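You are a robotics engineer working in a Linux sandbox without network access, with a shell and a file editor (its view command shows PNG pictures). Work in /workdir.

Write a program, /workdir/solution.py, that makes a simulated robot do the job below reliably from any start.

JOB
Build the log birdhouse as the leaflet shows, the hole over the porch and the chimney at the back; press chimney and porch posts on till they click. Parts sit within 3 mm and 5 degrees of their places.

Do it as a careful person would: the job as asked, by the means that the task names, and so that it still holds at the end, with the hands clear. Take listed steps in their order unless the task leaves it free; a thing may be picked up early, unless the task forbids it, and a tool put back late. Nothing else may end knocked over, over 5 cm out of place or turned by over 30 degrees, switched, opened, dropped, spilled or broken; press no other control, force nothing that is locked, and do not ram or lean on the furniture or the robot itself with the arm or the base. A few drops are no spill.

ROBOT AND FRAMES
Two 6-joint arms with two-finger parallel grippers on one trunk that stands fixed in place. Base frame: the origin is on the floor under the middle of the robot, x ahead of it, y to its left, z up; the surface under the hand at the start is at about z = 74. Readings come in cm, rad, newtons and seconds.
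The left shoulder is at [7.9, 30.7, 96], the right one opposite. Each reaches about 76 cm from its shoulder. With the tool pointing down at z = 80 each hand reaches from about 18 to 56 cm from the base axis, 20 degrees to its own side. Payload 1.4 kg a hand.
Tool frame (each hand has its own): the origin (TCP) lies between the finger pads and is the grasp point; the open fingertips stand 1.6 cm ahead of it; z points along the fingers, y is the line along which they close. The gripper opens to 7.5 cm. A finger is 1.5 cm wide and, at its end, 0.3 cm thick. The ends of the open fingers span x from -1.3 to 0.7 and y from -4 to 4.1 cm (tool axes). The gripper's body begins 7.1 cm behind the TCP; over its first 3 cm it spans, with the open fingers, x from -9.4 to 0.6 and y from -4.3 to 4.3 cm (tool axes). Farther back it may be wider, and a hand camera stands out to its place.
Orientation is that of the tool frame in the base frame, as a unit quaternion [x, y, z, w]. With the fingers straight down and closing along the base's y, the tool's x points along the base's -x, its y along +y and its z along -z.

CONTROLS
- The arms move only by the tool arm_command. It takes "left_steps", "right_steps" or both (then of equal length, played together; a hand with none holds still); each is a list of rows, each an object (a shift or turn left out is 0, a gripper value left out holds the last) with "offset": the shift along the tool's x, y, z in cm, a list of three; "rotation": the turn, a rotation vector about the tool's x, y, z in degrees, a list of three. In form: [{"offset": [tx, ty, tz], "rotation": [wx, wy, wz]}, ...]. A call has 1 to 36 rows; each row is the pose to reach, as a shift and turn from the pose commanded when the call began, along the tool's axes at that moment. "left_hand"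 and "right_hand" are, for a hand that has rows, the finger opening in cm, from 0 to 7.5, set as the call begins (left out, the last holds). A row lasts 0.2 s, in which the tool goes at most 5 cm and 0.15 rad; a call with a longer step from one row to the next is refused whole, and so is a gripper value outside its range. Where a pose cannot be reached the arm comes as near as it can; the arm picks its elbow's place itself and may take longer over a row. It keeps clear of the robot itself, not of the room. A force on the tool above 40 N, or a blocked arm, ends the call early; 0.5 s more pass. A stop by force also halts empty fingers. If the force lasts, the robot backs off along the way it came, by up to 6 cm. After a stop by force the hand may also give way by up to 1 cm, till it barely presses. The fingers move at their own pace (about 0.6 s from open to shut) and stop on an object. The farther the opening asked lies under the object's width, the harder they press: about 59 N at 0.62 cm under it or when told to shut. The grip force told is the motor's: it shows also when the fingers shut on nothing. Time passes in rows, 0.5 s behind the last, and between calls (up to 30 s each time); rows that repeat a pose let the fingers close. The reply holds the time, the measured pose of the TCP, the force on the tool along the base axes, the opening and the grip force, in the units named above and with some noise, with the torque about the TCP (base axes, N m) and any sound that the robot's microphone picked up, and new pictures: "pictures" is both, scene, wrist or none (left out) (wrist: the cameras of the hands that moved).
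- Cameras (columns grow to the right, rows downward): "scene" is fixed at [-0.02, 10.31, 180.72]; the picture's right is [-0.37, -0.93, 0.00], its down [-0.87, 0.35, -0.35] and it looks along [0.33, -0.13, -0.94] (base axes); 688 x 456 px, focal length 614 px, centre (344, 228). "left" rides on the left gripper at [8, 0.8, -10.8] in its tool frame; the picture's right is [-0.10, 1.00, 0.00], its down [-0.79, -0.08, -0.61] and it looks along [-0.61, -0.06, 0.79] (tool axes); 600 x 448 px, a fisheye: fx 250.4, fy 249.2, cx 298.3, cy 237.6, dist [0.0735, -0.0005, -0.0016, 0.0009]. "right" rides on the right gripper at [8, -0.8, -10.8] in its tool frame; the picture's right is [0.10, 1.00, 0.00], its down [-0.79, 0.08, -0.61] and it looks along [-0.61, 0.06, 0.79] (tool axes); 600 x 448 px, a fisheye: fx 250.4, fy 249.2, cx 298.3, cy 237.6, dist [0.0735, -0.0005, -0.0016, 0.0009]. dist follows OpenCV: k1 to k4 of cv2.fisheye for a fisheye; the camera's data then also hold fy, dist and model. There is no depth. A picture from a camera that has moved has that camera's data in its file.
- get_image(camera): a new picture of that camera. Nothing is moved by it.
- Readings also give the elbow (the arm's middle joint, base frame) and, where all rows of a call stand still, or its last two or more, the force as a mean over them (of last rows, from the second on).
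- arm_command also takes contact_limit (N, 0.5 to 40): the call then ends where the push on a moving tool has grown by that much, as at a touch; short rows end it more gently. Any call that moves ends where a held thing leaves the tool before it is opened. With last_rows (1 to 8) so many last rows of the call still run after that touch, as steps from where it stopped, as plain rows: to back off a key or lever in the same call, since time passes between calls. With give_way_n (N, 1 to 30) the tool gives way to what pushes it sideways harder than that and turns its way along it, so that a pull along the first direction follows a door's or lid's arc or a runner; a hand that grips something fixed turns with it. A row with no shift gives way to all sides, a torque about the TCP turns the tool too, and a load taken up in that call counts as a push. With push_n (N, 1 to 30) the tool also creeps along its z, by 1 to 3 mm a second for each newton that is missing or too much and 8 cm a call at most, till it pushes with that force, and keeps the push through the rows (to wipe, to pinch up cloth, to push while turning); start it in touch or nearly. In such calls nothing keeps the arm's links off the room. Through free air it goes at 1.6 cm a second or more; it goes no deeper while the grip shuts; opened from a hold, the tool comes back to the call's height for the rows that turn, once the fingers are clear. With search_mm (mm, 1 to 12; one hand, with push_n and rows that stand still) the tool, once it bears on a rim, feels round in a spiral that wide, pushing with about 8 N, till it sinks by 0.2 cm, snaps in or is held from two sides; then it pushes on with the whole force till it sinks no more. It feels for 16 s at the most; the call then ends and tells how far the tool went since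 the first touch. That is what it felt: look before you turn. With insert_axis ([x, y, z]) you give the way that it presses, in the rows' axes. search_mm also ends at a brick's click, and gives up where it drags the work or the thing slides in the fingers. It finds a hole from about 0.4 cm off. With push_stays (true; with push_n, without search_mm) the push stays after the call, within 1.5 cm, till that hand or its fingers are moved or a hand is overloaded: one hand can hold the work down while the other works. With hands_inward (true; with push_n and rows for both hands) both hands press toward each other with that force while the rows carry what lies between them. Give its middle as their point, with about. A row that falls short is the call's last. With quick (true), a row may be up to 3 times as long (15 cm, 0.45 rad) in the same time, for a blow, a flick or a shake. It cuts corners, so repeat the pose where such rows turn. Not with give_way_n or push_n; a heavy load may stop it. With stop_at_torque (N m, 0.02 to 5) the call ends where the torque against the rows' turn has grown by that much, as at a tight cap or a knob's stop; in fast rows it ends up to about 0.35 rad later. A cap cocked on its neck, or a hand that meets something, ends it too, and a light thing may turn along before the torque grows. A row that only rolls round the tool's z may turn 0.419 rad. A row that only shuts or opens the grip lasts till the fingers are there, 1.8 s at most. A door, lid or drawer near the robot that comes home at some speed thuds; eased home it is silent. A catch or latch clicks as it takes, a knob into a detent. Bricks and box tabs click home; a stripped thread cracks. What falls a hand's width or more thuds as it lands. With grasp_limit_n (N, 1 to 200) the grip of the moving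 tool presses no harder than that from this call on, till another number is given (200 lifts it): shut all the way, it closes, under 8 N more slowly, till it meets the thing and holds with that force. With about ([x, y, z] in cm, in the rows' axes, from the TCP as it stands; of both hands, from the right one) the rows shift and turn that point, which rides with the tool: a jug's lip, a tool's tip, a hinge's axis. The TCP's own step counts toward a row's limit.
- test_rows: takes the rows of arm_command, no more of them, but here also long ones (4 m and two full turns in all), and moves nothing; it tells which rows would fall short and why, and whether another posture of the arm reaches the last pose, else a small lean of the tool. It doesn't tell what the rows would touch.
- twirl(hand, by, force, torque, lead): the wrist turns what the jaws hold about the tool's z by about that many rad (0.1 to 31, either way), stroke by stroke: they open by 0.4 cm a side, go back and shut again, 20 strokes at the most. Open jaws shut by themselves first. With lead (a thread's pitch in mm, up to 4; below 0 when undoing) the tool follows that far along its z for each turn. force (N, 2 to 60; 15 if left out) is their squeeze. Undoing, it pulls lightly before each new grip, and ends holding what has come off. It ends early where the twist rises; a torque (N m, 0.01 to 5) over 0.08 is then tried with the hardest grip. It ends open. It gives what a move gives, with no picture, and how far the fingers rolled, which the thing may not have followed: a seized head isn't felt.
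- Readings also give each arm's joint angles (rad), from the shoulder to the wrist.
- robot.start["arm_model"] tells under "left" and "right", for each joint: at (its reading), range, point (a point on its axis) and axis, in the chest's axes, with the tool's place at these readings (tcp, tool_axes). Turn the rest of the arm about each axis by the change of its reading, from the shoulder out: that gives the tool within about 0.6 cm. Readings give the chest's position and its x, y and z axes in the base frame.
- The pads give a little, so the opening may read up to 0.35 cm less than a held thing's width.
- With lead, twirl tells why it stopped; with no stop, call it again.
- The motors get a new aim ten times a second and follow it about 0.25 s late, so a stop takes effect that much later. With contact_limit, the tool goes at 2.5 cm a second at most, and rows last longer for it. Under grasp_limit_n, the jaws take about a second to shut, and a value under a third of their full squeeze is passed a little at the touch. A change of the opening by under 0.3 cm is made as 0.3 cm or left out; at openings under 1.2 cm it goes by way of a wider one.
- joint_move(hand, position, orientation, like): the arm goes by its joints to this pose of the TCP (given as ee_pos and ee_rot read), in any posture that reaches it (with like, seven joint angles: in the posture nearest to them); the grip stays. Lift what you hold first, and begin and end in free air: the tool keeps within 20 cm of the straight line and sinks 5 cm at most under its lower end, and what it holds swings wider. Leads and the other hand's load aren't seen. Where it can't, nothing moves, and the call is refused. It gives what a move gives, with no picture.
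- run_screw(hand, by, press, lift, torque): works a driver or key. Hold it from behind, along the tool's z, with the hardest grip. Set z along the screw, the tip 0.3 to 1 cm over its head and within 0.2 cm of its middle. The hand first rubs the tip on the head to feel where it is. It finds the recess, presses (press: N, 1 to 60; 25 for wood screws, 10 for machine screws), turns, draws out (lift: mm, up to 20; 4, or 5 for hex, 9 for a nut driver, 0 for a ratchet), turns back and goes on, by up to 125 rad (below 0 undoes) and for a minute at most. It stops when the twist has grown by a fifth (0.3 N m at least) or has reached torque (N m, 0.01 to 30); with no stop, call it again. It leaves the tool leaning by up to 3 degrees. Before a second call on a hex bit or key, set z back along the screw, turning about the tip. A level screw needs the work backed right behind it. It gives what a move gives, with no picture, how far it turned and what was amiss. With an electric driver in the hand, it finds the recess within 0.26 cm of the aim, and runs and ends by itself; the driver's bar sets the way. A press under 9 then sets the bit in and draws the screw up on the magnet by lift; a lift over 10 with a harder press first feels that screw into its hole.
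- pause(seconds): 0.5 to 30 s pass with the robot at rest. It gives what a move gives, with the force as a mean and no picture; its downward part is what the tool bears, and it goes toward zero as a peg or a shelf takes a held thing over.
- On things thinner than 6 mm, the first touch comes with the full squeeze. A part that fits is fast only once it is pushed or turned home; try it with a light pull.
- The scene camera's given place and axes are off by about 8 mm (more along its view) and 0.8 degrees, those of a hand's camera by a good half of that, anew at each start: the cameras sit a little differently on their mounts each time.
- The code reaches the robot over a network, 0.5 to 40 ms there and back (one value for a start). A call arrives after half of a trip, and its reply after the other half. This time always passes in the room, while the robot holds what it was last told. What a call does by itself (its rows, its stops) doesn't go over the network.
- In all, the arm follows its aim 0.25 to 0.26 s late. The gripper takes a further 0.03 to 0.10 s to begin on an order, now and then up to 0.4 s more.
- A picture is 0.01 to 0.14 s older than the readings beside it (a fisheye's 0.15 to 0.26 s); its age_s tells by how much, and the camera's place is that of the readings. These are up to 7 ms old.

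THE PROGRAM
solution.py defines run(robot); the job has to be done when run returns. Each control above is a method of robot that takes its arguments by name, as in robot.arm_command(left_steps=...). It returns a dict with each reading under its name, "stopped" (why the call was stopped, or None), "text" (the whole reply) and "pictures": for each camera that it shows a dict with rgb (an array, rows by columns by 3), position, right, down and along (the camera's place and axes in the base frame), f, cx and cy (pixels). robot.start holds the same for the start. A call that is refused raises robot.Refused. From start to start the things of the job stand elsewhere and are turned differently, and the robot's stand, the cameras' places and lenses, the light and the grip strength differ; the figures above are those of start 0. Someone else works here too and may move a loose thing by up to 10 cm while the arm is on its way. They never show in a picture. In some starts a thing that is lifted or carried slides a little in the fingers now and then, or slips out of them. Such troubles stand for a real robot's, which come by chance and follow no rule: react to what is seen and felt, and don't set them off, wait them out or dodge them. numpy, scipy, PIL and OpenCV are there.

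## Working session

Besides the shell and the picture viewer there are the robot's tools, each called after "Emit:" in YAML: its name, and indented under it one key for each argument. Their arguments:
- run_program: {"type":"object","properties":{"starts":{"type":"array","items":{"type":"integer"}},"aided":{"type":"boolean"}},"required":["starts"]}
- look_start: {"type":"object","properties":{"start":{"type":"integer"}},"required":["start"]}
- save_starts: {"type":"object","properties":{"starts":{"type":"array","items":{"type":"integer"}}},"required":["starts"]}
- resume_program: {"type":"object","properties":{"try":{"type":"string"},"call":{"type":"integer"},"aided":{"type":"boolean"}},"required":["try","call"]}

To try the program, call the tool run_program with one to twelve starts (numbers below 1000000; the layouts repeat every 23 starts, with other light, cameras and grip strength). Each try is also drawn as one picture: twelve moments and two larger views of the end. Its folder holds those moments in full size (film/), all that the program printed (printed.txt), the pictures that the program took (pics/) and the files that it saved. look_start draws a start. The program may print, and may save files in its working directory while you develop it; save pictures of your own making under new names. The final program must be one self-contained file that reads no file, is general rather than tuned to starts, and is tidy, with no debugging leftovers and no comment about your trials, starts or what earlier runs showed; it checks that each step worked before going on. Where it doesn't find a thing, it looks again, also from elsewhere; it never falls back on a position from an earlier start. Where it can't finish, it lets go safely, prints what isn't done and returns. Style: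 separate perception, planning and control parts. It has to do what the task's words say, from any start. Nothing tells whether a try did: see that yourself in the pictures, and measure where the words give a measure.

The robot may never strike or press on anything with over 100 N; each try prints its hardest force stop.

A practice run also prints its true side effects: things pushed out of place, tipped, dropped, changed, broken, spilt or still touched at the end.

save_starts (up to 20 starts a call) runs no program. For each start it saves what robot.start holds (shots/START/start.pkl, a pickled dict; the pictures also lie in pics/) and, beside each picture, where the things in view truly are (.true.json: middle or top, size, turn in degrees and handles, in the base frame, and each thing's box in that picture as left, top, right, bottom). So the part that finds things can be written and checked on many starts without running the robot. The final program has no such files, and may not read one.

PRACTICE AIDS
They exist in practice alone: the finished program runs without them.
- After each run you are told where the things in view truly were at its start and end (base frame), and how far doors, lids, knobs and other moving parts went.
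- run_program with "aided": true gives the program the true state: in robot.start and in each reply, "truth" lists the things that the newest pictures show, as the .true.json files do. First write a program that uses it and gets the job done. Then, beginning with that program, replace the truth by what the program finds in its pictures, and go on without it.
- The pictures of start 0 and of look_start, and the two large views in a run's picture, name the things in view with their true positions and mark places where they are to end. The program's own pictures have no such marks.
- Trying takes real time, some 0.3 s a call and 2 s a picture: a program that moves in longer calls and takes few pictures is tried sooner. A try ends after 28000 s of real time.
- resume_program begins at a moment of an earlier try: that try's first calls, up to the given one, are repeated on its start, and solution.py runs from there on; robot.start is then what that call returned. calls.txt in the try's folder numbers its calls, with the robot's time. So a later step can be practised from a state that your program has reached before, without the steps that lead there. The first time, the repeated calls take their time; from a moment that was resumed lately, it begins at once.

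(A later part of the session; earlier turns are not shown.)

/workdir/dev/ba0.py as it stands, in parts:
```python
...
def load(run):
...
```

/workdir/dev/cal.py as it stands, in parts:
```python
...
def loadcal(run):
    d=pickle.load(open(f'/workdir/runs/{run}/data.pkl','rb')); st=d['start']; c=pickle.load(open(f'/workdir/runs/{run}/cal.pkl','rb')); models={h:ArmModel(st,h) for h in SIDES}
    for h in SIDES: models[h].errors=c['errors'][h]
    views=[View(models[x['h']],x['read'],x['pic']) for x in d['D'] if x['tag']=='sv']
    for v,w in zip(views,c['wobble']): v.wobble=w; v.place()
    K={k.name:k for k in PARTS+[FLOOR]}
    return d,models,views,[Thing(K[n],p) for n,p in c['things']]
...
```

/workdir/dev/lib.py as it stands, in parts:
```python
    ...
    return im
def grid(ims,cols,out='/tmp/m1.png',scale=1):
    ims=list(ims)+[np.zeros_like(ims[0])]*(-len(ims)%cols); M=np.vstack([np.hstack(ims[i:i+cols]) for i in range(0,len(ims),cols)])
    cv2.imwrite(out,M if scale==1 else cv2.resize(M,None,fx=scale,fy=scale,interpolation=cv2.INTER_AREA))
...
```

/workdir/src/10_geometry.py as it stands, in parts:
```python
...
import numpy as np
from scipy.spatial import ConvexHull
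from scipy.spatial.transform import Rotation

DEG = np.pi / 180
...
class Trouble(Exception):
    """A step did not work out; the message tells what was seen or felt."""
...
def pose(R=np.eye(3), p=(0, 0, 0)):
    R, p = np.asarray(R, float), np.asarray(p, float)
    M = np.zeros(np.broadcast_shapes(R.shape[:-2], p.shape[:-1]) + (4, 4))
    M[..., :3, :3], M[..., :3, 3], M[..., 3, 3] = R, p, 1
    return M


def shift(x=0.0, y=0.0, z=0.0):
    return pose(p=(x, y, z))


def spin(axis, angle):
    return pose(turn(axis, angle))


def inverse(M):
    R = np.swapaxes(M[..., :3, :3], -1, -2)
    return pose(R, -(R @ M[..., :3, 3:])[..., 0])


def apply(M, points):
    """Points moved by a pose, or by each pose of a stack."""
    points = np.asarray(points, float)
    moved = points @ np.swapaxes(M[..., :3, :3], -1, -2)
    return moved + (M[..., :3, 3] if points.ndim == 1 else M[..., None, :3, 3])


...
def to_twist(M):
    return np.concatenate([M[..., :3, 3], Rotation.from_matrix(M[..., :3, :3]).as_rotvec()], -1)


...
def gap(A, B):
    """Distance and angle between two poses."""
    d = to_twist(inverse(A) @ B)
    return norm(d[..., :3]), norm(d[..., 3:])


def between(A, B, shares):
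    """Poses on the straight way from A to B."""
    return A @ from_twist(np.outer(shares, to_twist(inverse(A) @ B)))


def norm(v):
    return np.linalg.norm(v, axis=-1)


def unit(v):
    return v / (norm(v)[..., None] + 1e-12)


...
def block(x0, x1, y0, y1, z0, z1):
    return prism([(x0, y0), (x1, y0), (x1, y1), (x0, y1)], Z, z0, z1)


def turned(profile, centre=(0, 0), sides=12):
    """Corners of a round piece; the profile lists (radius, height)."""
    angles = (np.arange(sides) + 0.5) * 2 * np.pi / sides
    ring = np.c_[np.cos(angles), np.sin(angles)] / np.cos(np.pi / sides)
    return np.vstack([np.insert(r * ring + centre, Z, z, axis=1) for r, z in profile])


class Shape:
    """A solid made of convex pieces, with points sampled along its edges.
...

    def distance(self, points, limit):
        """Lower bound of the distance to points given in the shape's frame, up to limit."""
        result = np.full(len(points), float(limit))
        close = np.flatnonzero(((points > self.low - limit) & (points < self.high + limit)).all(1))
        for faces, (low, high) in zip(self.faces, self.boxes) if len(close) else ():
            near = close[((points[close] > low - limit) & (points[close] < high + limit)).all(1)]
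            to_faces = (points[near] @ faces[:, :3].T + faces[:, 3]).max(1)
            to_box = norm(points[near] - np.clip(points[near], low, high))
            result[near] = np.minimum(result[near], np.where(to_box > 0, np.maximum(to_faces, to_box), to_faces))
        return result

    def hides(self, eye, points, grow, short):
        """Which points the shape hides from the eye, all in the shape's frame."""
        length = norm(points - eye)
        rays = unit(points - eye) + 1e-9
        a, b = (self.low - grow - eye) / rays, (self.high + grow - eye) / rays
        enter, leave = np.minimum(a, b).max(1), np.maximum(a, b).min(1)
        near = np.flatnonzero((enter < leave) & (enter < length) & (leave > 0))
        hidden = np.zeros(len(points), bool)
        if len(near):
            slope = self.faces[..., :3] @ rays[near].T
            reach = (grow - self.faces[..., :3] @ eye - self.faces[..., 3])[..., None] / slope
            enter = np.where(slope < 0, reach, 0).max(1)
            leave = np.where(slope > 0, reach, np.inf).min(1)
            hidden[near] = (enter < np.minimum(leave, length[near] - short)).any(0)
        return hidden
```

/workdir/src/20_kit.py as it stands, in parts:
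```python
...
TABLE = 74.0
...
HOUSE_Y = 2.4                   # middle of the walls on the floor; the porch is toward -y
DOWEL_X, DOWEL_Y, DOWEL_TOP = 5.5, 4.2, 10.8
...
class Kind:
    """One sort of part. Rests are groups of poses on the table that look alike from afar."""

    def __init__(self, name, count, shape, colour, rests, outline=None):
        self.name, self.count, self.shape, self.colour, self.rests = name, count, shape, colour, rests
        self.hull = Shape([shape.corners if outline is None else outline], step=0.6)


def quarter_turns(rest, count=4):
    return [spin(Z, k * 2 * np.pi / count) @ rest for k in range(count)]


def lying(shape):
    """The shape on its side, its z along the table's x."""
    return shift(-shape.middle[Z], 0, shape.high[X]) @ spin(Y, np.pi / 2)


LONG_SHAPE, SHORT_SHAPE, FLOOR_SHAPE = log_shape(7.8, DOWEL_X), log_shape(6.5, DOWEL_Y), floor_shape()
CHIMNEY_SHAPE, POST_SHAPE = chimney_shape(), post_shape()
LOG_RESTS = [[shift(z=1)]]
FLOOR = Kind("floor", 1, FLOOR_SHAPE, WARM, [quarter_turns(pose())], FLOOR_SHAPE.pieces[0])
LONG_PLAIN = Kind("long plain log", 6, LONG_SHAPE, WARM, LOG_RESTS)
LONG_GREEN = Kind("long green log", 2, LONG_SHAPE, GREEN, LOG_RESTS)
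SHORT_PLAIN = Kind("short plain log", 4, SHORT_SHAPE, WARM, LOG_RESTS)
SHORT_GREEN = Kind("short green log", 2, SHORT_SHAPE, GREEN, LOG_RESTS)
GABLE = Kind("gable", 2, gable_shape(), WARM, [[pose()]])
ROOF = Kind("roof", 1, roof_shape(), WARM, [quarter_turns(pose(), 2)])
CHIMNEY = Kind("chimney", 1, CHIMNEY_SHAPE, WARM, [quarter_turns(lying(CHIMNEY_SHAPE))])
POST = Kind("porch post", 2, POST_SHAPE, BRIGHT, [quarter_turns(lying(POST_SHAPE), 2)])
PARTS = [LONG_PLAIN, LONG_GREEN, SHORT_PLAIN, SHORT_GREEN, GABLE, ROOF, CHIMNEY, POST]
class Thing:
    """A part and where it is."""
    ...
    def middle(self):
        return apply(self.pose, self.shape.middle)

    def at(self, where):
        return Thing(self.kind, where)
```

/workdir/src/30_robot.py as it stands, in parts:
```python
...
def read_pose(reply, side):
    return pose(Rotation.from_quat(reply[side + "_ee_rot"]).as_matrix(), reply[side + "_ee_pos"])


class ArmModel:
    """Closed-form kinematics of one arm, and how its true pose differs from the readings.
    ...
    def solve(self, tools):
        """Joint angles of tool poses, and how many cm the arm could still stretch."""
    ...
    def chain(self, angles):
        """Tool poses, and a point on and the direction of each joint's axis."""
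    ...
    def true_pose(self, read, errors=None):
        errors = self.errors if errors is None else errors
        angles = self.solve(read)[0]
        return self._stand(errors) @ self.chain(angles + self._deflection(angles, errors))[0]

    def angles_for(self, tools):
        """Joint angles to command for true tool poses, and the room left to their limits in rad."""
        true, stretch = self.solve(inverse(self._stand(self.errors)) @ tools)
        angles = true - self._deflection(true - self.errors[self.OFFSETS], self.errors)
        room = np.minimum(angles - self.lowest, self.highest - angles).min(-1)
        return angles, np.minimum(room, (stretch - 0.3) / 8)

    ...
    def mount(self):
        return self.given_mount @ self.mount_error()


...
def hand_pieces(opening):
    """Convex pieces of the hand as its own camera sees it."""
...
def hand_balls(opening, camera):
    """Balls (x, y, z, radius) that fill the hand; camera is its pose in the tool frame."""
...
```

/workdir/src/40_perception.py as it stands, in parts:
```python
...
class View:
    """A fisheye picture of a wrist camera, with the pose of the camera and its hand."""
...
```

```bash
cd /workdir; cat > solution.py <<'E'
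import sys
sys.path.insert(0,'/workdir/dev')
from lib import *
def run(robot):
    st=robot.start; m=ArmModel(pickle.load(open('/workdir/runs/010_start0/data.pkl','rb'))['start'],'left'); m.errors[:]=0; C=read_pose(st,'left'); out=[]
    rng=np.random.default_rng(0)
    while len(out)<700:
        x,y,z=rng.uniform((16,-15,75),(42,50,92)); rad=np.degrees(np.arctan2(y-30,x-6))
        G=aim((x,y,z),rad+rng.uniform(-110,110),rng.uniform(-35,60)); a,room=m.angles_for(G)
        w=apply(G,m.wrist)
        if room<0.05 or w[0]>30: continue
        a0=m.solve(aim((6+40*np.cos(a[0]),30+40*np.sin(a[0]),90),np.degrees(a[0]),0))[0]
        path=m.chain(a0+(a-a0)*np.linspace(0,1,4)[:,None])[0]; D=inverse(C)@path
        try: t=robot.test_rows(left_steps=[{'offset':d[:3,3].tolist(),'rotation':np.degrees(Rotation.from_matrix(d[:3,:3]).as_rotvec()).tolist()} for d in D])['text']
        except robot.Refused as e: t='refused '+str(e)
        out.append((G,a,t))
    pickle.dump(out,open('probe.pkl','wb'))
E
```

```text
(no output)
```

Emit:
resume_program:
  try: "010_start0"
  call: 50
  aided: true

```text
start 0: the program ran to its end; ended at 61 s after 700 calls; force stops 0; side effects: none; picture: runs/014_start0/film.png
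truly, at the start (base frame, cm): birdhouse floor middle [41.3, -11.7, 79.4], turned -179.0 degrees; long plain log middle [27.5, 1.8, 75.0], turned 7.0 degrees; long plain log middle [46.9, 6.0, 75.0], turned -5.0 degrees; short plain log middle [24.7, -11.3, 75.0], turned -136.0 degrees; short plain log middle [31.8, -26.4, 75.0], turned -9.0 degrees; long plain log middle [28.5, 8.9, 75.0], turned 5.0 degrees; long plain log middle [47.1, 10.5, 75.0], turned -1.0 degrees; short green log middle [27.2, -32.1, 75.0], turned 7.0 degrees; short green log middle [33.6, -45.7, 75.0], turned -5.0 degrees; long green log middle [29.4, 14.7, 75.0], turned 6.0 degrees; long green log middle [47.0, 20.0, 75.0], turned -6.0 degrees; short plain log middle [30.2, -37.2, 75.0], turned 0.0 degrees; short plain log middle [29.7, -40.7, 75.0], turned 1.0 degrees; long plain log middle [28.0, 20.5, 75.0], turned -3.0 degrees; long plain log middle [47.5, 14.7, 75.0], turned -1.0 degrees; gable with a hole middle [26.7, 25.4, 77.7], turned 7.0 degrees
truly, at the end (base frame, cm): birdhouse floor middle [41.3, -11.7, 79.4], turned -179.0 degrees; long plain log middle [27.5, 1.8, 75.0], turned 7.0 degrees; long plain log middle [46.9, 6.0, 75.0], turned -5.0 degrees; short plain log middle [24.7, -11.3, 75.0], turned -136.0 degrees; short plain log middle [31.8, -26.4, 75.0], turned -9.0 degrees; long plain log middle [28.5, 8.9, 75.0], turned 5.0 degrees; long plain log middle [47.1, 10.5, 75.0], turned -1.0 degrees; short green log middle [27.2, -32.1, 75.0], turned 7.0 degrees; short green log middle [33.6, -45.7, 75.0], turned -5.0 degrees; long green log middle [29.4, 14.7, 75.0], turned 6.0 degrees; long green log middle [47.0, 20.0, 75.0], turned -6.0 degrees; short plain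 log middle [30.2, -37.2, 75.0], turned 0.0 degrees; short plain log middle [29.7, -40.7, 75.0], turned 1.0 degrees; long plain log middle [28.0, 20.5, 75.0], turned -3.0 degrees; long plain log middle [47.5, 14.7, 75.0], turned -1.0 degrees; gable with a hole middle [26.7, 25.4, 77.7], turned 7.0 degrees
```

```bash
cd /workdir; cat > /tmp/t.py <<'E'
from lib import *
import collections,re
st=pickle.load(open('/workdir/runs/010_start0/data.pkl','rb'))['start']; m=ArmModel(st,'left'); print(m.links,m.wrist)
out=pickle.load(open('/workdir/runs/014_start0/probe.pkl','rb'))
print(collections.Counter(re.sub(r'[-\d.]+','#',o[2])[:110] for o in out).most_common(8))
G=np.array([o[0] for o in out]); A=np.array([o[1] for o in out]); ok=np.array(['every' in o[2] for o in out])
W=apply(G,m.wrist); P=m.chain(A)[1]; Cm=(G@m.given_mount)[:,:3,3]
im=np.full((700,1800,3),255,np.uint8)
for k,Q in enumerate((W,P[:,3],Cm)):
    for x in range(0,40,5): cv2.line(im,(600*k,700-x*16),(600*k+590,700-x*16),(200,200,200))
    for y in range(-20,60,10): cv2.line(im,(600*k+(55-y)*8,0),(600*k+(55-y)*8,700),(200,200,200))
    for q,o in zip(Q,ok): cv2.circle(im,(int(600*k+(55-q[1])*8),int(700-q[0]*16)),3,(0,160,0) if o else (0,0,255),-1)
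cv2.imwrite('/tmp/m1.png',im)
E
./py /tmp/t.py
```

```text
[ 2.   26.4  25.22  7.4 ] [ -4.4   -0.01 -16.63]
[('every row is in reach', 486), ("left hand would fall short: row # (row #: the arm would meet the robot's body; short by # cm and # rad; no cle", 144), ("left hand would fall short: row #, #, # (row #: the arm would meet the robot's body; short by # cm and # rad; ", 37), ("left hand would fall short: row #, # (row #: the arm would meet the robot's body; short by # cm and # rad; no ", 27), ("left hand would fall short: row #, # (row #: the arm would meet the robot's body; short by # cm and # rad; ano", 5), ("left hand would fall short: row # (row #: the arm would meet the robot's body; short by # cm and # rad; anothe", 1)]
```

View /tmp/m1.png

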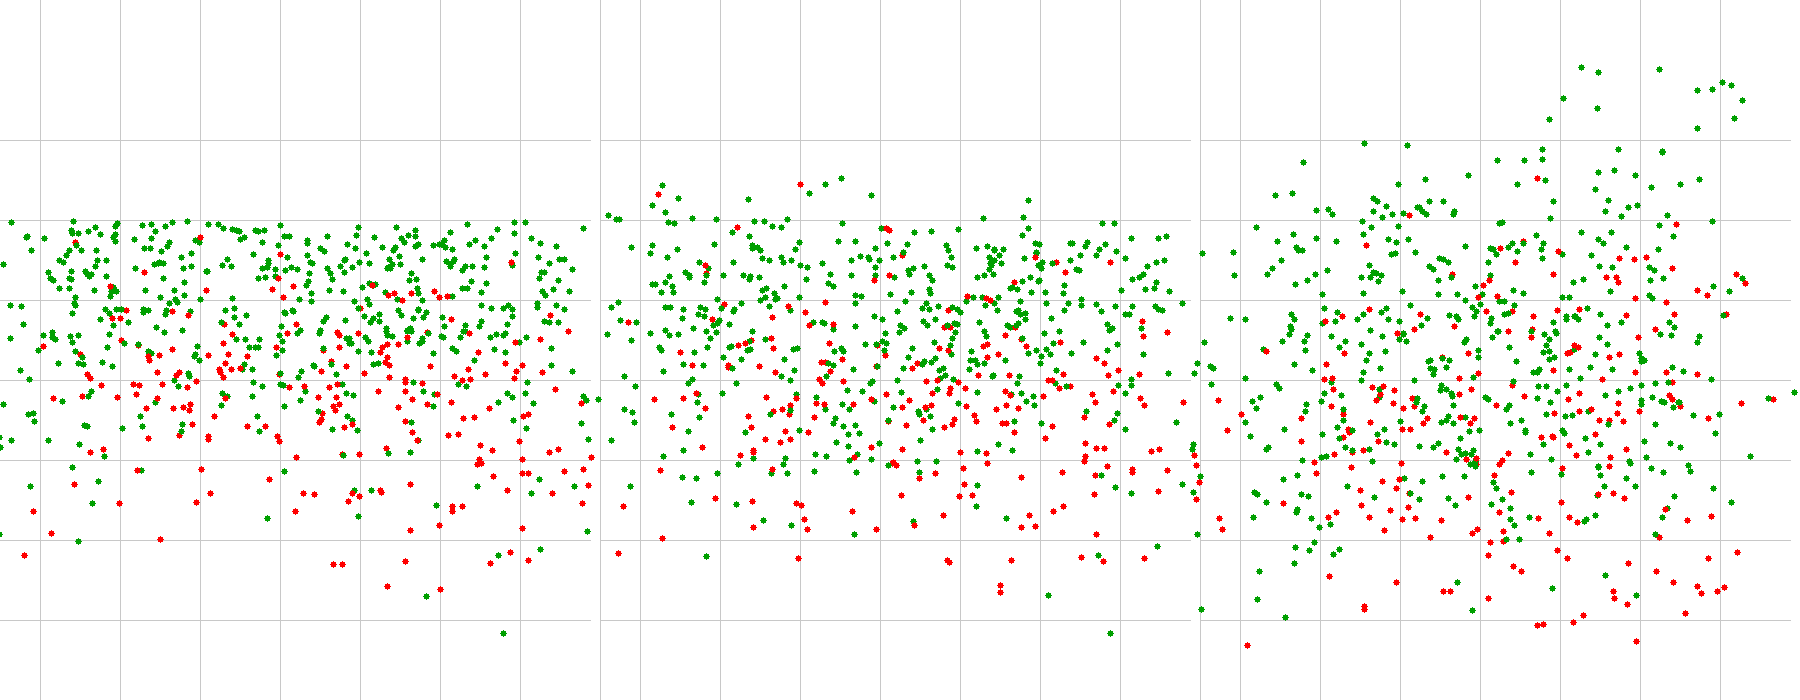

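```bash
cd /workdir; cat > /tmp/t.py <<'E'
from lib import *
from scipy.optimize import minimize
st=pickle.load(open('/workdir/runs/010_start0/data.pkl','rb'))['start']; m=ArmModel(st,'left')
out=pickle.load(open('/workdir/runs/014_start0/probe.pkl','rb'))
G=np.array([o[0] for o in out]); A=np.array([o[1] for o in out]); ok=np.array(['every' in o[2] for o in out])
P=m.chain(A)[1]; B=hand_balls(7.5,m.given_mount); B=B[(B[:,3]>.9)|(np.arange(len(B))%6==0)]
pts=np.concatenate([apply(G,B[:,:3]),P[:,3:4],(P[:,3:4]+P[:,4:5])/2,P[:,3:4]*.8+P[:,2:3]*.2],1)
pts[...,1]=np.abs(pts[...,1])
def box(p,lo,hi): return norm(np.maximum(np.maximum(lo-p,p-hi),0))+np.minimum(np.maximum(lo-p,p-hi).max(-1),0)
def dist(v):
    r=np.r_[B[:,3],v[0],v[0],v[1]]
    bar=box(pts,np.array([-20,-1,v[2]]),np.array([v[3],v[4],v[5]]))
    q=np.stack([np.hypot(pts[...,0]-6,pts[...,1]-30),pts[...,2]],-1); cyl=box(q,np.array([-9,v[2]]),np.array([v[6],v[7]]))
    tr=box(pts,np.array([-20,-1,0]),np.array([v[8],v[9],v[10]]))
    return np.stack([(d-r).min(1) for d in (bar,cyl,tr)])
v0=np.array([4,3,88,13,36,92,5,99,6,8,130.])
def loss(v): return np.logaddexp(0,-dist(v).min(0)*np.where(ok,1,-1)*1.5).sum()+.02*((v-v0)**2).sum()
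r=minimize(loss,v0,method='Powell',options=dict(maxfev=1500)); v=r.x; D=dist(v); d=D.min(0); print(v,r.fun)
print('blocked but predicted free',np.sort(d[~ok])[::-1][:25]); print('free but predicted blocked',np.sort(d[ok])[:25]); print(np.bincount(D.argmin(0)[~ok]))
for i in np.argsort(-np.where(ok,-99,d))[:8]: print(d[i].round(1),G[i,:3,3],np.degrees(A[i]),out[i][2][27:100])
E
./py /tmp/t.py
```

```text
[  9.44   3.    93.65  15.61  43.72  91.26   6.77  95.08  -5.31   8.   130.  ] 336.8158233506638
blocked but predicted free [3.87 3.07 2.75 2.49 2.19 2.17 2.17 2.16 2.14 2.12 2.1  2.03 1.94 1.84 1.81 1.75 1.73 1.73 1.67 1.58 1.55 1.48 1.44 1.38 1.33]
free but predicted blocked [-7.5  -6.5  -4.58 -4.35 -4.23 -3.93 -3.85 -3.64 -3.5  -3.25 -3.   -2.98 -2.9  -2.86 -2.57 -2.08 -1.81 -1.28 -1.07 -0.95 -0.9  -0.77 -0.74 -0.74 -0.69]
[184  30]
3.9 [28.96 -8.05 76.7 ] [-61.22  40.38  68.52  28.4   20.85  89.27]  row 4 (row 4: the arm would meet the robot's body; short by 1.2 cm and 0
3.1 [18.86 37.2  86.01] [ -0.1   77.4  120.39  16.67  17.59 -31.42]  row 4 (row 4: the arm would meet the robot's body; short by 1.1 cm and 0
2.7 [18.61 12.92 81.86] [-24.74  72.8  123.35  36.73 -24.1   58.94]  row 4 (row 4: the arm would meet the robot's body; short by 1.0 cm and 0
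2.5 [19.2   7.44 84.37] [-58.1   54.66  84.44   7.86  -1.5    3.72]  row 4 (row 4: the arm would meet the robot's body; short by 1.8 cm and 0
2.2 [29.84  8.18 77.78] [-51.48  65.03 111.78  52.26  31.7   79.59]  row 4 (row 4: the arm would meet the robot's body; short by 2.5 cm and 0
2.2 [27.75 10.65 78.95] [-47.45  75.72 123.17  61.02  22.57  57.81]  row 4 (row 4: the arm would meet the robot's body; short by 1.5 cm and 0
2.2 [19.72 30.41 78.24] [-25.67  62.33 124.84  36.02  15.13 -27.63]  row 4 (row 4: the arm would meet the robot's body; short by 0.6 cm and 0
2.2 [27.35  9.01 76.44] [-47.36  67.08 117.4   57.73  18.75  67.95]  row 4 (row 4: the arm would meet the robot's body; short by 2.1 cm and 0
```

```bash
cd /workdir; cat > /tmp/t.py <<'E'
from lib import *
st=pickle.load(open('/workdir/runs/010_start0/data.pkl','rb'))['start']; m=ArmModel(st,'left')
out=pickle.load(open('/workdir/runs/014_start0/probe.pkl','rb'))
G=np.array([o[0] for o in out]); A=np.array([o[1] for o in out]); ok=np.array(['every' in o[2] for o in out])
W=apply(G,m.wrist); P=m.chain(A)[1]; Cm=(G@m.given_mount)[:,:3,3]
im=np.full((700,1800,3),255,np.uint8)
for k,Q in enumerate((W,apply(G,np.array([-4.4,0,-8])),Cm)):
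    for x in range(0,36,5): cv2.line(im,(600*k+x*16,0),(600*k+x*16,700),(200,200,200))
    for z in range(75,118,5): cv2.line(im,(600*k,700-(z-75)*16),(600*k+570,700-(z-75)*16),(200,200,200))
    for q,o in zip(Q,ok): cv2.circle(im,(int(600*k+q[0]*16),int(700-(q[2]-75)*16)),3,(0,160,0) if o else (0,0,255),-1)
cv2.imwrite('/tmp/m1.png',im)
E
./py /tmp/t.py
```

```text
(no output)
```

View /tmp/m1.png

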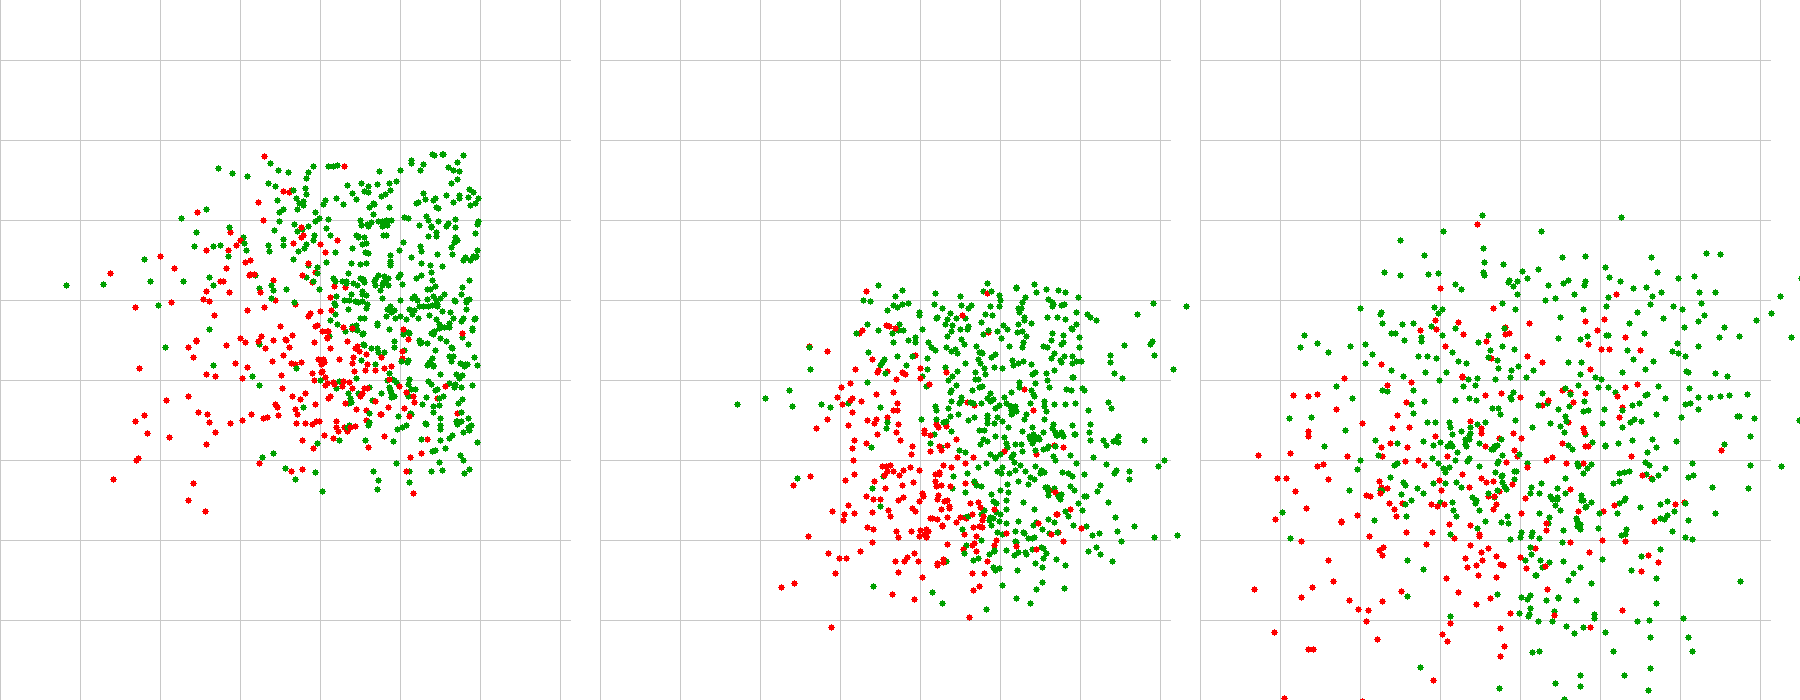

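```bash
cd /workdir; cat > /tmp/t.py <<'E'
from lib import *
from scipy.optimize import minimize
st=pickle.load(open('/workdir/runs/010_start0/data.pkl','rb'))['start']; m=ArmModel(st,'left')
out=pickle.load(open('/workdir/runs/014_start0/probe.pkl','rb'))
G=np.array([o[0] for o in out]); A=np.array([o[1] for o in out]); ok=np.array(['every' in o[2] for o in out])
_,P,AX=m.chain(A)
def box(p,lo,hi): return norm(np.maximum(np.maximum(lo-p,p-hi),0))+np.minimum(np.maximum(lo-p,p-hi).max(-1),0)
cam=(G@m.given_mount)[:,:3,3]
def dist(v):
    pts=np.stack([P[:,3],P[:,3]*.8+P[:,2]*.2,P[:,4],P[:,4]+AX[:,4]*v[8],P[:,4]-AX[:,4]*v[9],apply(G,np.array([-4.4,0,-9.])),cam,G[:,:3,3]],1); r=np.array([v[0],v[1],v[2],4,4,v[3],v[4],2])
    pts[...,1]=np.abs(pts[...,1])
    return box(pts,np.array([-20,-1,v[10]]),np.array([v[5],v[6],v[7]]))-r
v0=np.array([4,3,4,5,3,14,36,92,4,4,88.])
def loss(v): return np.logaddexp(0,-dist(v).min(1)*np.where(ok,1,-1)*1.).sum()+.05*((v-v0)**2).sum()
r=min((minimize(loss,v0+np.random.randn(11)*2) for _ in range(8)),key=lambda r:r.fun); v=r.x; D=dist(v); d=D.min(1); print(v,r.fun)
print('blocked but predicted free',np.sort(d[~ok])[::-1][:25]); print('free but predicted blocked',np.sort(d[ok])[:25]); print(np.bincount(D.argmin(1)[~ok]))
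for i in list(np.argsort(-np.where(ok,-99,d))[:6])+list(np.argsort(np.where(ok,d,99))[:6]): print(ok[i],d[i].round(1),D[i].argmin(),G[i,:3,3],P[i,4],np.degrees(A[i]))
E
./py /tmp/t.py
```

```text
[ 4.    3.    3.67  6.36  1.03 17.48 42.76 85.99  4.   -0.41 79.3 ] 176.47352587378168
blocked but predicted free [6.06 5.   4.94 3.84 3.8  3.18 2.07 1.72 1.65 1.64 1.59 1.56 1.21 1.03 1.01 1.   0.93 0.91 0.79 0.76 0.63 0.52 0.51 0.46 0.46]
free but predicted blocked [-1.35 -1.33 -1.01 -0.89 -0.87 -0.82 -0.72 -0.67 -0.63 -0.63 -0.61 -0.57 -0.53 -0.51 -0.43 -0.38 -0.34 -0.33 -0.3  -0.25 -0.19 -0.19 -0.17 -0.14 -0.07]
[  0   0   0   0   0 104  40  70]
False 6.1 7 [23.53 36.52 91.31] [ 21.56  35.01 108.33] [ 17.85 120.47 128.58  30.04   7.55  18.08]
False 5.0 6 [26.11 36.84 89.  ] [ 18.82  35.28 104.51] [ 22.39 131.47 144.33  52.89  -6.71  -7.91]
False 4.9 6 [25.36 30.63 90.33] [ 16.49  28.96 104.97] [ -5.64 146.18 147.37  46.5   11.7   11.34]
False 3.8 7 [16.39 29.74 91.82] [ 16.17  20.09 106.07] [-44.25 112.96 129.19   2.8   14.   -45.38]
False 3.8 7 [16.5  31.74 91.79] [ 16.56  32.57 108.97] [ 13.7  129.59 129.58   3.63  11.48  72.25]
False 3.2 6 [23.21 30.9  84.27] [ 19.53  31.55 101.07] [  6.55 123.9  147.81  50.26  -7.61 -14.96]
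True -1.3 5 [ 23.35 -13.88  77.1 ] [21.22 -4.33 91.25] [-66.1   52.89 109.04 105.05  -8.61  -7.44]
True -1.3 7 [18.15  6.02 85.07] [ 25.92   8.33 100.24] [-47.42  74.39 107.64  27.33 -11.92  63.34]
True -1.0 5 [22.88 -4.83 75.09] [23.   -2.89 92.18] [-62.66  54.52 101.04  65.02 -10.81 -29.27]
True -0.9 5 [22.51 13.03 78.24] [23.09  4.03 92.89] [-56.66  58.51 105.59  32.37   8.21 -28.56]
True -0.9 5 [23.79 15.39 81.25] [22.38  4.09 94.14] [-57.7   59.57 104.21  23.47  16.53 -36.3 ]
True -0.8 6 [19.28 16.64 75.61] [23.08 17.48 92.37] [-36.24  75.92 135.94  61.15   1.31  48.85]
```

```bash
cd /workdir; python3 - <<'E'
p='src/10_geometry.py'; s=open(p).read()
old=s[s.index('    def distance(self, points, limit):'):s.index('    def hides(self')]
new='''    def distance(self, points, limit):
        """Lower bound of the distance to points given in the shape's frame, up to a limit for each."""
        result = np.zeros(len(points)) + limit
        close = np.flatnonzero(np.maximum(self.low - points, points - self.high).max(1) < result)
        for faces, (low, high) in zip(self.faces, self.boxes) if len(close) else ():
            beyond = np.maximum(low - points[close], points[close] - high)
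            inside = beyond.max(1) < result[close]
            near, to_box = close[inside], norm(np.maximum(beyond[inside], 0))
            to_faces = (points[near] @ faces[:, :3].T + faces[:, 3]).max(1)
            result[near] = np.minimum(result[near], np.where(to_box > 0, np.maximum(to_faces, to_box), to_faces))
        return result

'''
s=s.replace(old,new)
s=s.replace("from scipy.spatial import ConvexHull\n","from scipy.sparse.csgraph import dijkstra\nfrom scipy.spatial import ConvexHull\n")
s=s.replace('''def spin(axis, angle):''','''def raised(M, height):
    return pose(p=np.multiply.outer(height, (0, 0, 1))) @ M


def spin(axis, angle):''')
open(p,'w').write(s)
E
cat > src/50_planning.py <<'E'
# =============================================================================
# Planning: free room, routes, grips, and places to put things
# =============================================================================

ROBOT_BODY = Shape([block(-20, 16, -43, 43, 79, 87)] + [turned([(8.5, 80), (8.5, 112)], (6, y)) for y in (30, -30)],
                   step=50)
TRANSIT_MARGIN = 1.6
HOVER = 3.5                     # height over a grip from which the hand looks and comes down
TIP = shift(-0.1, 0, -1.55)     # the TCP as seen from the middle of the fingertips


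class Room:
    """What the hands keep clear of: known things, and foreign ground of unknown height."""

    def __init__(self, things, ground=None, body=True):
        self.things, self.ground, self.body = list(things), ground, body

    def without(self, *things):
        return Room([thing for thing in self.things if thing not in things], self.ground, self.body)

    def with_(self, *things):
        return Room(self.things + list(things), self.ground, self.body)

    def clearance(self, tools, balls, limit=TRANSIT_MARGIN):
        """For each tool pose, how far its balls stay from known things and from foreign ground."""
        points = apply(tools, balls[:, :3]).reshape(-1, 3)
        radii = np.resize(balls[:, 3], len(points))
        free = np.minimum(points[:, Z] - TABLE, radii + limit)
        low, high = points.min(0) - radii.max() - limit, points.max(0) + radii.max() + limit
        if self.body and low[X] < ROBOT_BODY.high[X]:
            free = ROBOT_BODY.distance(points, free)
        for thing in self.things:
            corners = apply(thing.pose, thing.shape.corners)
            if (corners.min(0) < high).all() and (corners.max(0) > low).all():
                free = thing.shape.distance(apply(inverse(thing.pose), points), free)
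        foreign = radii + limit if self.ground is None else self.ground.from_foreign(points)
        both = np.minimum(np.stack([free, foreign], -1) - radii[:, None], limit)
        return both.reshape(tools.shape[:-2] + (len(balls), 2)).min(-2)


def hand_outline(model, opening, held=None):
    """Balls round a hand and what it holds (a thing in the tool frame), widened for their uncertainty."""
    balls = hand_balls(opening, model.mount())
    balls[:, 3] += 0.12 + 0.035 * norm(balls[:, :3] - (0, 0, 1.6))
    if held is None:
        return balls
    points = apply(held.pose, held.shape.points[::3])
    return np.vstack([balls, np.insert(points, 3, 0.2, axis=1)])


def detours(model, tool):
    """Poses higher up, farther back or more upright than a tool pose."""
    offset = tool[:2, 3] - model.base[:2]
    inward, backward = -np.r_[unit(offset), 0], np.cross(tool[:3, Y], (0, 0, -1))
    ways = [0 * inward, 7 * inward, 15 * inward, 9 * backward, 18 * backward]
    poses = [pose(p=way + (0, 0, up)) @ tool for way in ways for up in (0.5, 3, 7, 12)]
    swing, roll = model.solve(tool)[0][[0, 5]]
    poses += [aim(np.r_[model.base[:2] - inward[:2] * out, z], swing / DEG, 20) @ spin(Z, -roll * share)
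              for out, z in ((34, 97), (42, 99), (40, 106)) for share in (0, 1)]
    return poses


def joint_line(model, first, last, step):
    """Joint angles on the straight way between two postures, about step cm apart at the hand."""
    distance, angle = gap(*model.chain([first, last])[0])
    count = int(max(distance + 12 * angle, 30 * np.abs(last - first).max()) / step) + 2
    return first + np.outer(np.linspace(0, 1, count), last - first)


def plan_route(model, room, balls, start, goal):
    """The corners, as joint angles, of a clear way between two true tool poses, or None."""
    tools = np.array([start, goal] + detours(model, start) + detours(model, goal))
    angles, reach = model.angles_for(tools)
    clear = room.clearance(tools, balls)
    needed = np.minimum(clear - 0.15, TRANSIT_MARGIN - 0.15)
    usable = (reach > 0.03) & (clear[:, 0] > 1.0) & (clear[:, 1] >= needed[:2, 1].min())
    usable[:2] = True
    angles, needed = angles[usable], needed[usable]
    lengths = norm((angles[:, None] - angles) * (1.5, 1, 1, 0.7, 0.7, 0.4)) + 0.2
    checked = set()
    while True:
        total, parents = dijkstra(lengths, indices=1, return_predecessors=True)
        if np.isinf(total[0]):
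            return None
        path = [0]
        while path[-1] != 1:
            path.append(parents[path[-1]])
        for a, b in zip(path, path[1:]):
            if (a, b) not in checked:
                way = model.true_pose(model.chain(joint_line(model, angles[a], angles[b], 1.5))[0])
                if (room.clearance(way, balls) < np.minimum(needed[a], needed[b])).any():
                    lengths[a, b] = lengths[b, a] = 0
                    break
                checked.add((a, b))
        else:
            return angles[path]


class Grips:
    """The ways to hold a kind of part: tool poses in its frame, widths and costs."""

    def __init__(self, rows):
        tools, self.widths, self.costs = map(np.array, zip(*rows))
        self.tools = tools @ TIP


def grips_from_above(places, lowest, width, pitches, yaw=0):
    """Grips along a part's x (or at a yaw to it) whose fingertips go down to a height."""
    for place, pitch in itertools.product(places, pitches):
        tool = spin(Z, yaw * DEG) @ aim((place, 0, lowest + 0.47 * abs(np.sin(pitch * DEG))), 0, pitch)
        yield tool, width, 0.4 * abs(place) + ((pitch - 15) / 35) ** 2


def grips_on_stub(height, width, length):
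    """Grips on a small upright part at all pitches, and from end to end as it lies."""
    for pitch in range(0, 175, 5):
        yield aim((0, 0, height), 0, pitch) @ shift(z=0.45), width, ((pitch - 55) / 60) ** 2
    for pitch in range(-20, 65, 10):
        yield shift(z=length / 2) @ spin(Y, -np.pi / 2) @ aim((0, 0, -0.25), 90, pitch), length, 3.0


def grips_on_dowels():
    for x, y, z in itertools.product((DOWEL_X, -DOWEL_X), (DOWEL_Y, -DOWEL_Y), (6.5, 9.8)):
        for yaw, pitch in itertools.product(range(0, 360, 30), (15, 35, 50)):
            yield aim((x, HOUSE_Y + y, z), yaw, pitch) @ shift(0.3, 0, 0.6), 0.6, 0.3 * (z - 6.5)


PITCHES = range(-20, 60, 5)
LONG_GRIPS = Grips(grips_from_above((0, 1, -1, 2, -2), -0.6, 2.0, PITCHES))
SHORT_GRIPS = Grips(grips_from_above((0, 1, -1), -0.6, 2.0, PITCHES))
GRIPS = {
    FLOOR: Grips(grips_on_dowels()),
    LONG_PLAIN: LONG_GRIPS, LONG_GREEN: LONG_GRIPS, SHORT_PLAIN: SHORT_GRIPS, SHORT_GREEN: SHORT_GRIPS,
    GABLE: Grips(grips_from_above((0.3,), 5.0, 1.6, PITCHES)),
    ROOF: Grips(grips_from_above((0.3, -0.7), 8.6, 1.6, PITCHES, yaw=90)),
    CHIMNEY: Grips(grips_on_stub(1.8, 2.4, 3.6)),
    POST: Grips(grips_on_stub(2.2, 1.8, 4.5)),
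}


def reach_costs(model, tools, rise):
    """How awkward tool poses are for an arm, also when raised; infinite where it can't get."""
    costs = np.full(tools.shape[:-2], np.inf)
    likely = (tools[..., Z, Z] < -0.35) & (norm(tools[..., :2, 3] - model.base[:2]) < 76)
    angles, reach = model.angles_for(tools[likely])
    reach = np.minimum(reach, model.angles_for(raised(tools[likely], rise))[1])
    fine = (reach > 0.05) & (angles[:, 2] < 140 * DEG)
    costs[likely] = np.where(fine, 0.12 / np.maximum(reach, 0.05) + 0.15 * (angles[:, 4:] ** 2).sum(1), np.inf)
    return costs


class Hold:
    """One arm's hand on a part at one place."""

    def __init__(self, model, thing, tool, width, opening, cost):
        self.model, self.thing, self.tool = model, thing, tool
        self.width, self.opening, self.cost = width, opening, cost

    @property
    def grip(self):
        return inverse(self.thing.pose) @ self.tool


def find_holds(models, room, thing, rise=HOVER, only=None):
    """The best clear hold for each arm and grip, keyed by both; the room includes the thing."""
    grips, holds = GRIPS[thing.kind], {}
    poses = thing.pose @ thing.kind.symmetries
    tools = poses[:, None] @ grips.tools
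    for model in models:
        costs = reach_costs(model, tools, rise)
        if only is not None:
            costs[:, [(model, index) not in only for index in range(len(grips.costs))]] = np.inf
        for width in np.unique(grips.widths):
            which = np.argwhere(np.isfinite(costs) & (grips.widths == width))
            for spare, penalty in ((1.7, 0), (1.2, 0.3), (0.8, 1.0)):
                if not len(which):
                    break
                way = raised(tools[tuple(which.T)], np.linspace(0, rise, int(rise / 3) + 2)[:, None])
                clear = room.clearance(way, hand_outline(model, width + spare), 1.0).min(0)
                for (side, index), (known, foreign) in zip(which, clear):
                    cost = costs[side, index] + penalty + 4 * max(0.15 - known, 0) + 0.7 * (1 - foreign)
                    best = holds.get((model, index))
                    if known > 0 and (best is None or cost < best.cost):
                        holds[model, index] = Hold(model, thing.at(poses[side]), tools[side, index], width,
                                                   width + spare, cost)
                which = which[(clear[:, 0] < 0.15) & (clear[:, 0] > -0.6)]
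    return holds
E
cat > src/60_control.py <<'E'
# =============================================================================
# Control: moving one arm
# =============================================================================

def eased(count):
    """Shares of a way that starts and ends softly."""
    shares = np.arange(1, count + 1) / count
    return shares * shares * (3 - 2 * shares)


class Arm:
    """Turns true tool poses into rows for one arm, and reports what it feels and sees."""

    def __init__(self, robot, side):
        self.robot, self.side, self.reply = robot, side, robot.start
        self.model = ArmModel(robot.start, side)
        self.commanded, self.trim = self.read, np.eye(4)
        self.held = None

    @property
    def read(self):
        return read_pose(self.reply, self.side)

    @property
    def tool(self):
        return self.model.true_pose(self.read)

    @property
    def opening(self):
        return self.reply[self.side + "_width"]

    def _rows(self, commands):
        twists = to_twist(inverse(self.commanded) @ np.array(commands))
        return {self.side + "_steps": [{"offset": t[:3].tolist(), "rotation": (t[3:] / DEG).tolist()} for t in twists]}

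    def play(self, commands, opening=None, **options):
        """Sends poses as the arm reads them; raises Trouble if the arm is stopped on the way."""
        if opening is not None:
            options[self.side + "_hand"] = float(min(opening, WIDEST))
        for first in range(0, len(commands), 36):
            part = commands[first:first + 36]
            self.reply = self.robot.arm_command(**self._rows(part), **options)
            self.commanded = part[-1]
            if self.reply["stopped"] or "out of reach" in self.reply["text"]:
                self.commanded = self.read
                raise Trouble(f"the {self.side} arm stopped: {self.reply['stopped'] or 'out of reach'}")

    def can_follow(self, corners):
        """Asks the robot whether it can pass through these postures."""
        postures = np.vstack([joint_line(self.model, a, b, 25)[1:] for a, b in zip(corners, corners[1:])])
        try:
            return "fall short" not in self.robot.test_rows(**self._rows(self.model.chain(postures[:36])[0]))["text"]
        except self.robot.Refused:
            return True

    def follow(self, corners, opening=None):
        """Travels through postures, easing into and out of each, and comes to rest."""
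        commands, last = [], self.model.solve(self.commanded)[0]
        for corner in corners[1:]:
            for count in itertools.count(3):
                way = self.model.chain(last + np.outer(np.r_[0, eased(count)], corner - last))[0]
                distance, angle = gap(way[:-1], way[1:])
                if distance.max() < 4.0 and angle.max() < 0.135:
                    break
            commands, last = commands + list(way[1:]), corner
        self.trim = np.eye(4)
        self.play(commands + commands[-1:] * 2, opening)

    def glide(self, tool, step=0.35, rest=1, opening=None, **options):
        """Goes straight to a true tool pose, step cm in each row."""
        goal = self.model.chain(self.model.angles_for(tool)[0])[0] @ self.trim
        distance, angle = gap(self.commanded, goal)
        count = int(max(distance, 10 * angle) / step) + 1
        self.play(list(between(self.commanded, goal, np.arange(1, count + 1) / count)) + [goal] * rest, opening, **options)

    def learn_lag(self):
        """From now on, glides make up for how far the arm rests off its command."""
        self.trim = inverse(self.read) @ self.commanded

    def set_opening(self, opening):
        self.play([self.commanded] * 2, opening)

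    def look(self):
        return View(self.model, self.reply, self.robot.get_image(camera=self.side)["pictures"][self.side])
E
python3 - <<'E'
p='/workdir/src/20_kit.py'; s=open(p).read()
s=s.replace('''    def __init__(self, name, count, shape, colour, rests, outline=None):
        self.name, self.count, self.shape, self.colour, self.rests = name, count, shape, colour, rests
''','''    def __init__(self, name, count, shape, colour, rests, symmetries=(np.eye(4),), outline=None):
        self.name, self.count, self.shape, self.colour, self.rests = name, count, shape, colour, rests
        self.symmetries = np.array(symmetries)
''')
s=s.replace("LOG_RESTS = [[shift(z=1)]]","LOG_RESTS = [[shift(z=1)]]\nLOG_FLIPS = [np.eye(4)] + [spin(axis, np.pi) for axis in (X, Y, Z)]")
s=s.replace("pose())], FLOOR_SHAPE.pieces[0])","pose())], outline=FLOOR_SHAPE.pieces[0])").replace(", LOG_RESTS)",", LOG_RESTS, LOG_FLIPS)")
s=s.replace("WARM, [[pose()]])","WARM, [[pose()]], quarter_turns(pose(), 2))").replace("[quarter_turns(lying(CHIMNEY_SHAPE))])","[quarter_turns(lying(CHIMNEY_SHAPE))], quarter_turns(pose()))").replace("[quarter_turns(lying(POST_SHAPE), 2)])","[quarter_turns(lying(POST_SHAPE), 2)], quarter_turns(pose(), 8))")
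open(p,'w').write(s)
E
cat > /tmp/t.py <<'E'
from cal import *
d,models,views,things=loadcal('010_start0'); room=Room(things); ms=list(models.values())
for t in things:
    t0=time.process_time(); H=find_holds(ms,room,t); t1=time.process_time()
    if not H: print(t.kind.name,t.middle,'none'); continue
    k=min(H,key=lambda k:H[k].cost+GRIPS[t.kind].costs[k[1]]); h=H[k]
    r=plan_route(h.model,room,hand_outline(h.model,h.opening),aim((27,37*h.model.outward,100)),raised(h.tool,HOVER))
    print(t.kind.name,t.middle[:2],len(H),h.model.side,'pitch %.0f'%np.degrees(np.arcsin(-h.tool[2,0])),'open %.1f cost %.2f'%(h.opening,h.cost),None if r is None else len(r),'%.2f %.2f'%(t1-t0,time.process_time()-t1))
print(len(hand_outline(ms[0],3)))
E
./py /tmp/t.py
```

```text
floor [ 41.24 -11.16] 222 left pitch 35 open 2.3 cost 0.09 3 0.28 0.03
gable [26.02 25.9 ] 5 left pitch -0 open 3.3 cost 0.20 2 0.01 0.02
gable [48.52 25.39] 13 left pitch 15 open 3.3 cost 0.14 2 0.01 0.02
long plain log [28.09  9.33] 45 left pitch -0 open 3.7 cost 0.23 2 0.14 0.03
long plain log [27.16  2.13] 55 right pitch -0 open 3.7 cost 0.26 3 0.15 0.06
long plain log [27.42 20.95] 22 left pitch -10 open 3.7 cost 0.25 3 0.05 0.04
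long plain log [47.1  15.43] 55 left pitch 15 open 3.7 cost 0.15 2 0.06 0.02
long plain log [46.71 11.16] 69 left pitch 15 open 3.7 cost 0.16 2 0.07 0.02
long plain log [46.55  6.68] 75 left pitch 15 open 3.7 cost 0.17 2 0.06 0.03
long green log [28.89 15.17] 30 left pitch -0 open 3.7 cost 0.21 2 0.09 0.02
long green log [46.48 20.75] 14 left pitch 30 open 3.2 cost 0.82 3 0.11 0.05
short plain log [ 24.58 -10.95] 45 right pitch -0 open 3.7 cost 0.14 2 0.07 0.02
short plain log [ 31.83 -26.09] 26 right pitch 10 open 3.7 cost 0.19 2 0.03 0.02
short plain log [ 29.93 -40.47] 21 right pitch 10 open 3.2 cost 0.51 2 0.03 0.02
short green log [ 27.31 -31.85] 15 right pitch -0 open 3.7 cost 0.20 2 0.02 0.02
short green log [ 33.97 -45.4 ] 38 right pitch 15 open 3.7 cost 0.18 2 0.02 0.02
chimney [59.65 31.06] 10 left pitch -20 open 4.1 cost 0.91 2 0.02 0.02
short plain log [ 30.44 -36.88] 21 right pitch 10 open 3.2 cost 0.51 2 0.03 0.02
porch post [27.6  38.52] 9 left pitch -20 open 6.2 cost 0.25 2 0.02 0.02
roof [ 52.19 -39.75] 18 right pitch 5 open 3.3 cost 0.93 2 0.01 0.01
porch post [20.51 36.48] 2 left pitch -25 open 3.5 cost 0.57 2 0.05 0.02
253
```

```bash
cd /workdir; sed -i 's/for pitch in range(0, 175, 5):/for pitch in range(-125, 155, 5):/' src/50_planning.py; cat > solution.py <<'E'
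import sys
sys.path.insert(0,'/workdir/dev')
from cal import *
def run(robot):
    d,models,views,things=loadcal('010_start0'); now=robot.start; robot.start=d['start']; A={h:Arm(robot,h) for h in SIDES}
    for h,a in A.items(): a.model=models[h]; a.reply=now; a.commanded=aim((27,37*a.model.outward,100))
    out=[]; rng=np.random.default_rng(0)
    def go(a,goal,room,opening=None):
        r=plan_route(a.model,room,hand_outline(a.model,opening or a.opening,a.held),a.tool,goal)
        if r is None or not a.can_follow(r): return False
        a.follow(r,opening); return True
    def handthing(a):
        pcs=hand_pieces(a.opening)+[block(0,10.5,-2.5,2.5,-15,-9),turned([(5,-26),(5,-16)],(-4.4,0))]
        return Thing(Kind('hand',1,Shape(pcs,step=50),0,[]),a.tool)
    def park(a,room): assert go(a,aim((27,37*a.model.outward,100)),room)
    pick=[min((t for t in things if t.kind is k),key=lambda t:norm(t.middle[:2]-p)) for k,p in ((POST,(27,38)),(CHIMNEY,(60,31)),(GABLE,(26,26)),(ROOF,(52,-40)))]
    for t in pick:
        room=Room(things); H=find_holds(list(models.values()),room,t)
        h=min((h for h in H.values() if h.width<2.5),key=lambda h:h.cost+abs(h.tool[2,0])*2); a=A[h.model.side]; b=[x for x in A.values() if x is not a][0]; g=h.grip; t.pose=h.thing.pose
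        assert go(a,raised(h.tool,HOVER),room,h.opening)
        v=a.look(); f=Fit([v],[t],room.without(t).things,np.array([.5,.5,.2,.01,.01,.1]),COARSE[1:],restarts=3); print(t.kind.name,'seen',f.support,f.count,to_twist(inverse(t.pose)@f.pose)); out.append(dict(kind=t.kind.name,tag='table',view=v,pose=f.pose))
        tool=f.pose@g; a.glide(raised(tool,2)); a.learn_lag(); a.glide(tool); print(' err',a.tool[:3,3]-tool[:3,3]); a.set_opening(0); print(' w',a.opening,a.reply[a.side+'_grasp_force'])
        a.held=t.at(inverse(g)); a.glide(raised(tool,4),1,2); rest=room.without(t)
        out.append(dict(kind=t.kind.name,tag='own',view=a.look(),pose=a.tool@a.held.pose))
        s=a.model.outward
        for yaw,p in ((-70,35),(-80,85),(-25,60)):
            if not go(a,aim((38,2*s,100),yaw*s,p),rest): print('no way'); continue
            held=t.at(a.tool@a.held.pose); r2=rest.with_(held,handthing(a)); N=6000; D=(8,11) if t.kind in(POST,CHIMNEY) else (15,21)
            T=np.array([aim((0,0,0),*x) for x in rng.uniform((-180,-40,-40),(180,100,40),(N,3))]); C=T@b.model.mount()
            ray=unit(np.c_[rng.uniform(-.5,.5,N),rng.uniform(-.75,-.1,N),np.ones(N)])*rng.uniform(*D,N)[:,None]
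            T[:,:3,3]=held.middle-(C[:,:3,:3]@ray[...,None])[...,0]-C[:,:3,3]; T=T[b.model.angles_for(T)[1]>.08]; T=T[r2.clearance(T,hand_outline(b.model,7.5))[:,0]>1.5]
            E=(T@b.model.mount())[:,:3,3]; ok=[not handthing_.shape.hides(apply(inverse(handthing_.pose),e),apply(inverse(handthing_.pose),held.middle[None]),0,1.5)[0] for handthing_ in [r2.things[-1]] for e in E]; T=T[ok];E=E[ok]
            dirs=unit(E-held.middle); under=-held.pose[:3,2]; chosen=[]
            for k in range(3):
                sc=dirs@under if not chosen else -(dirs@np.array(chosen).T).max(1)
                for i in np.argsort(-sc)[:6]:
                    if go(b,T[i],r2,7.5): chosen.append(dirs[i]); out.append(dict(kind=t.kind.name,tag='other',view=b.look(),pose=held.pose,hand=(a.tool,a.opening),station=(yaw,p))); break
            park(b,r2)
        assert go(a,raised(tool,4),rest); a.glide(raised(tool,1),1); a.learn_lag(); a.glide(tool); a.set_opening(h.opening); a.held=None; a.glide(raised(tool,4),1); park(a,room)
        import lib; pickle.dump([dict(o,view=None,rgb=o['view'].rgb,state={k:v for k,v in o['view'].__dict__.items() if k not in('model','tones','_colours')},side=o['view'].model.side) for o in out],open('close.pkl','wb'))
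E
```

```text
(no output)
```

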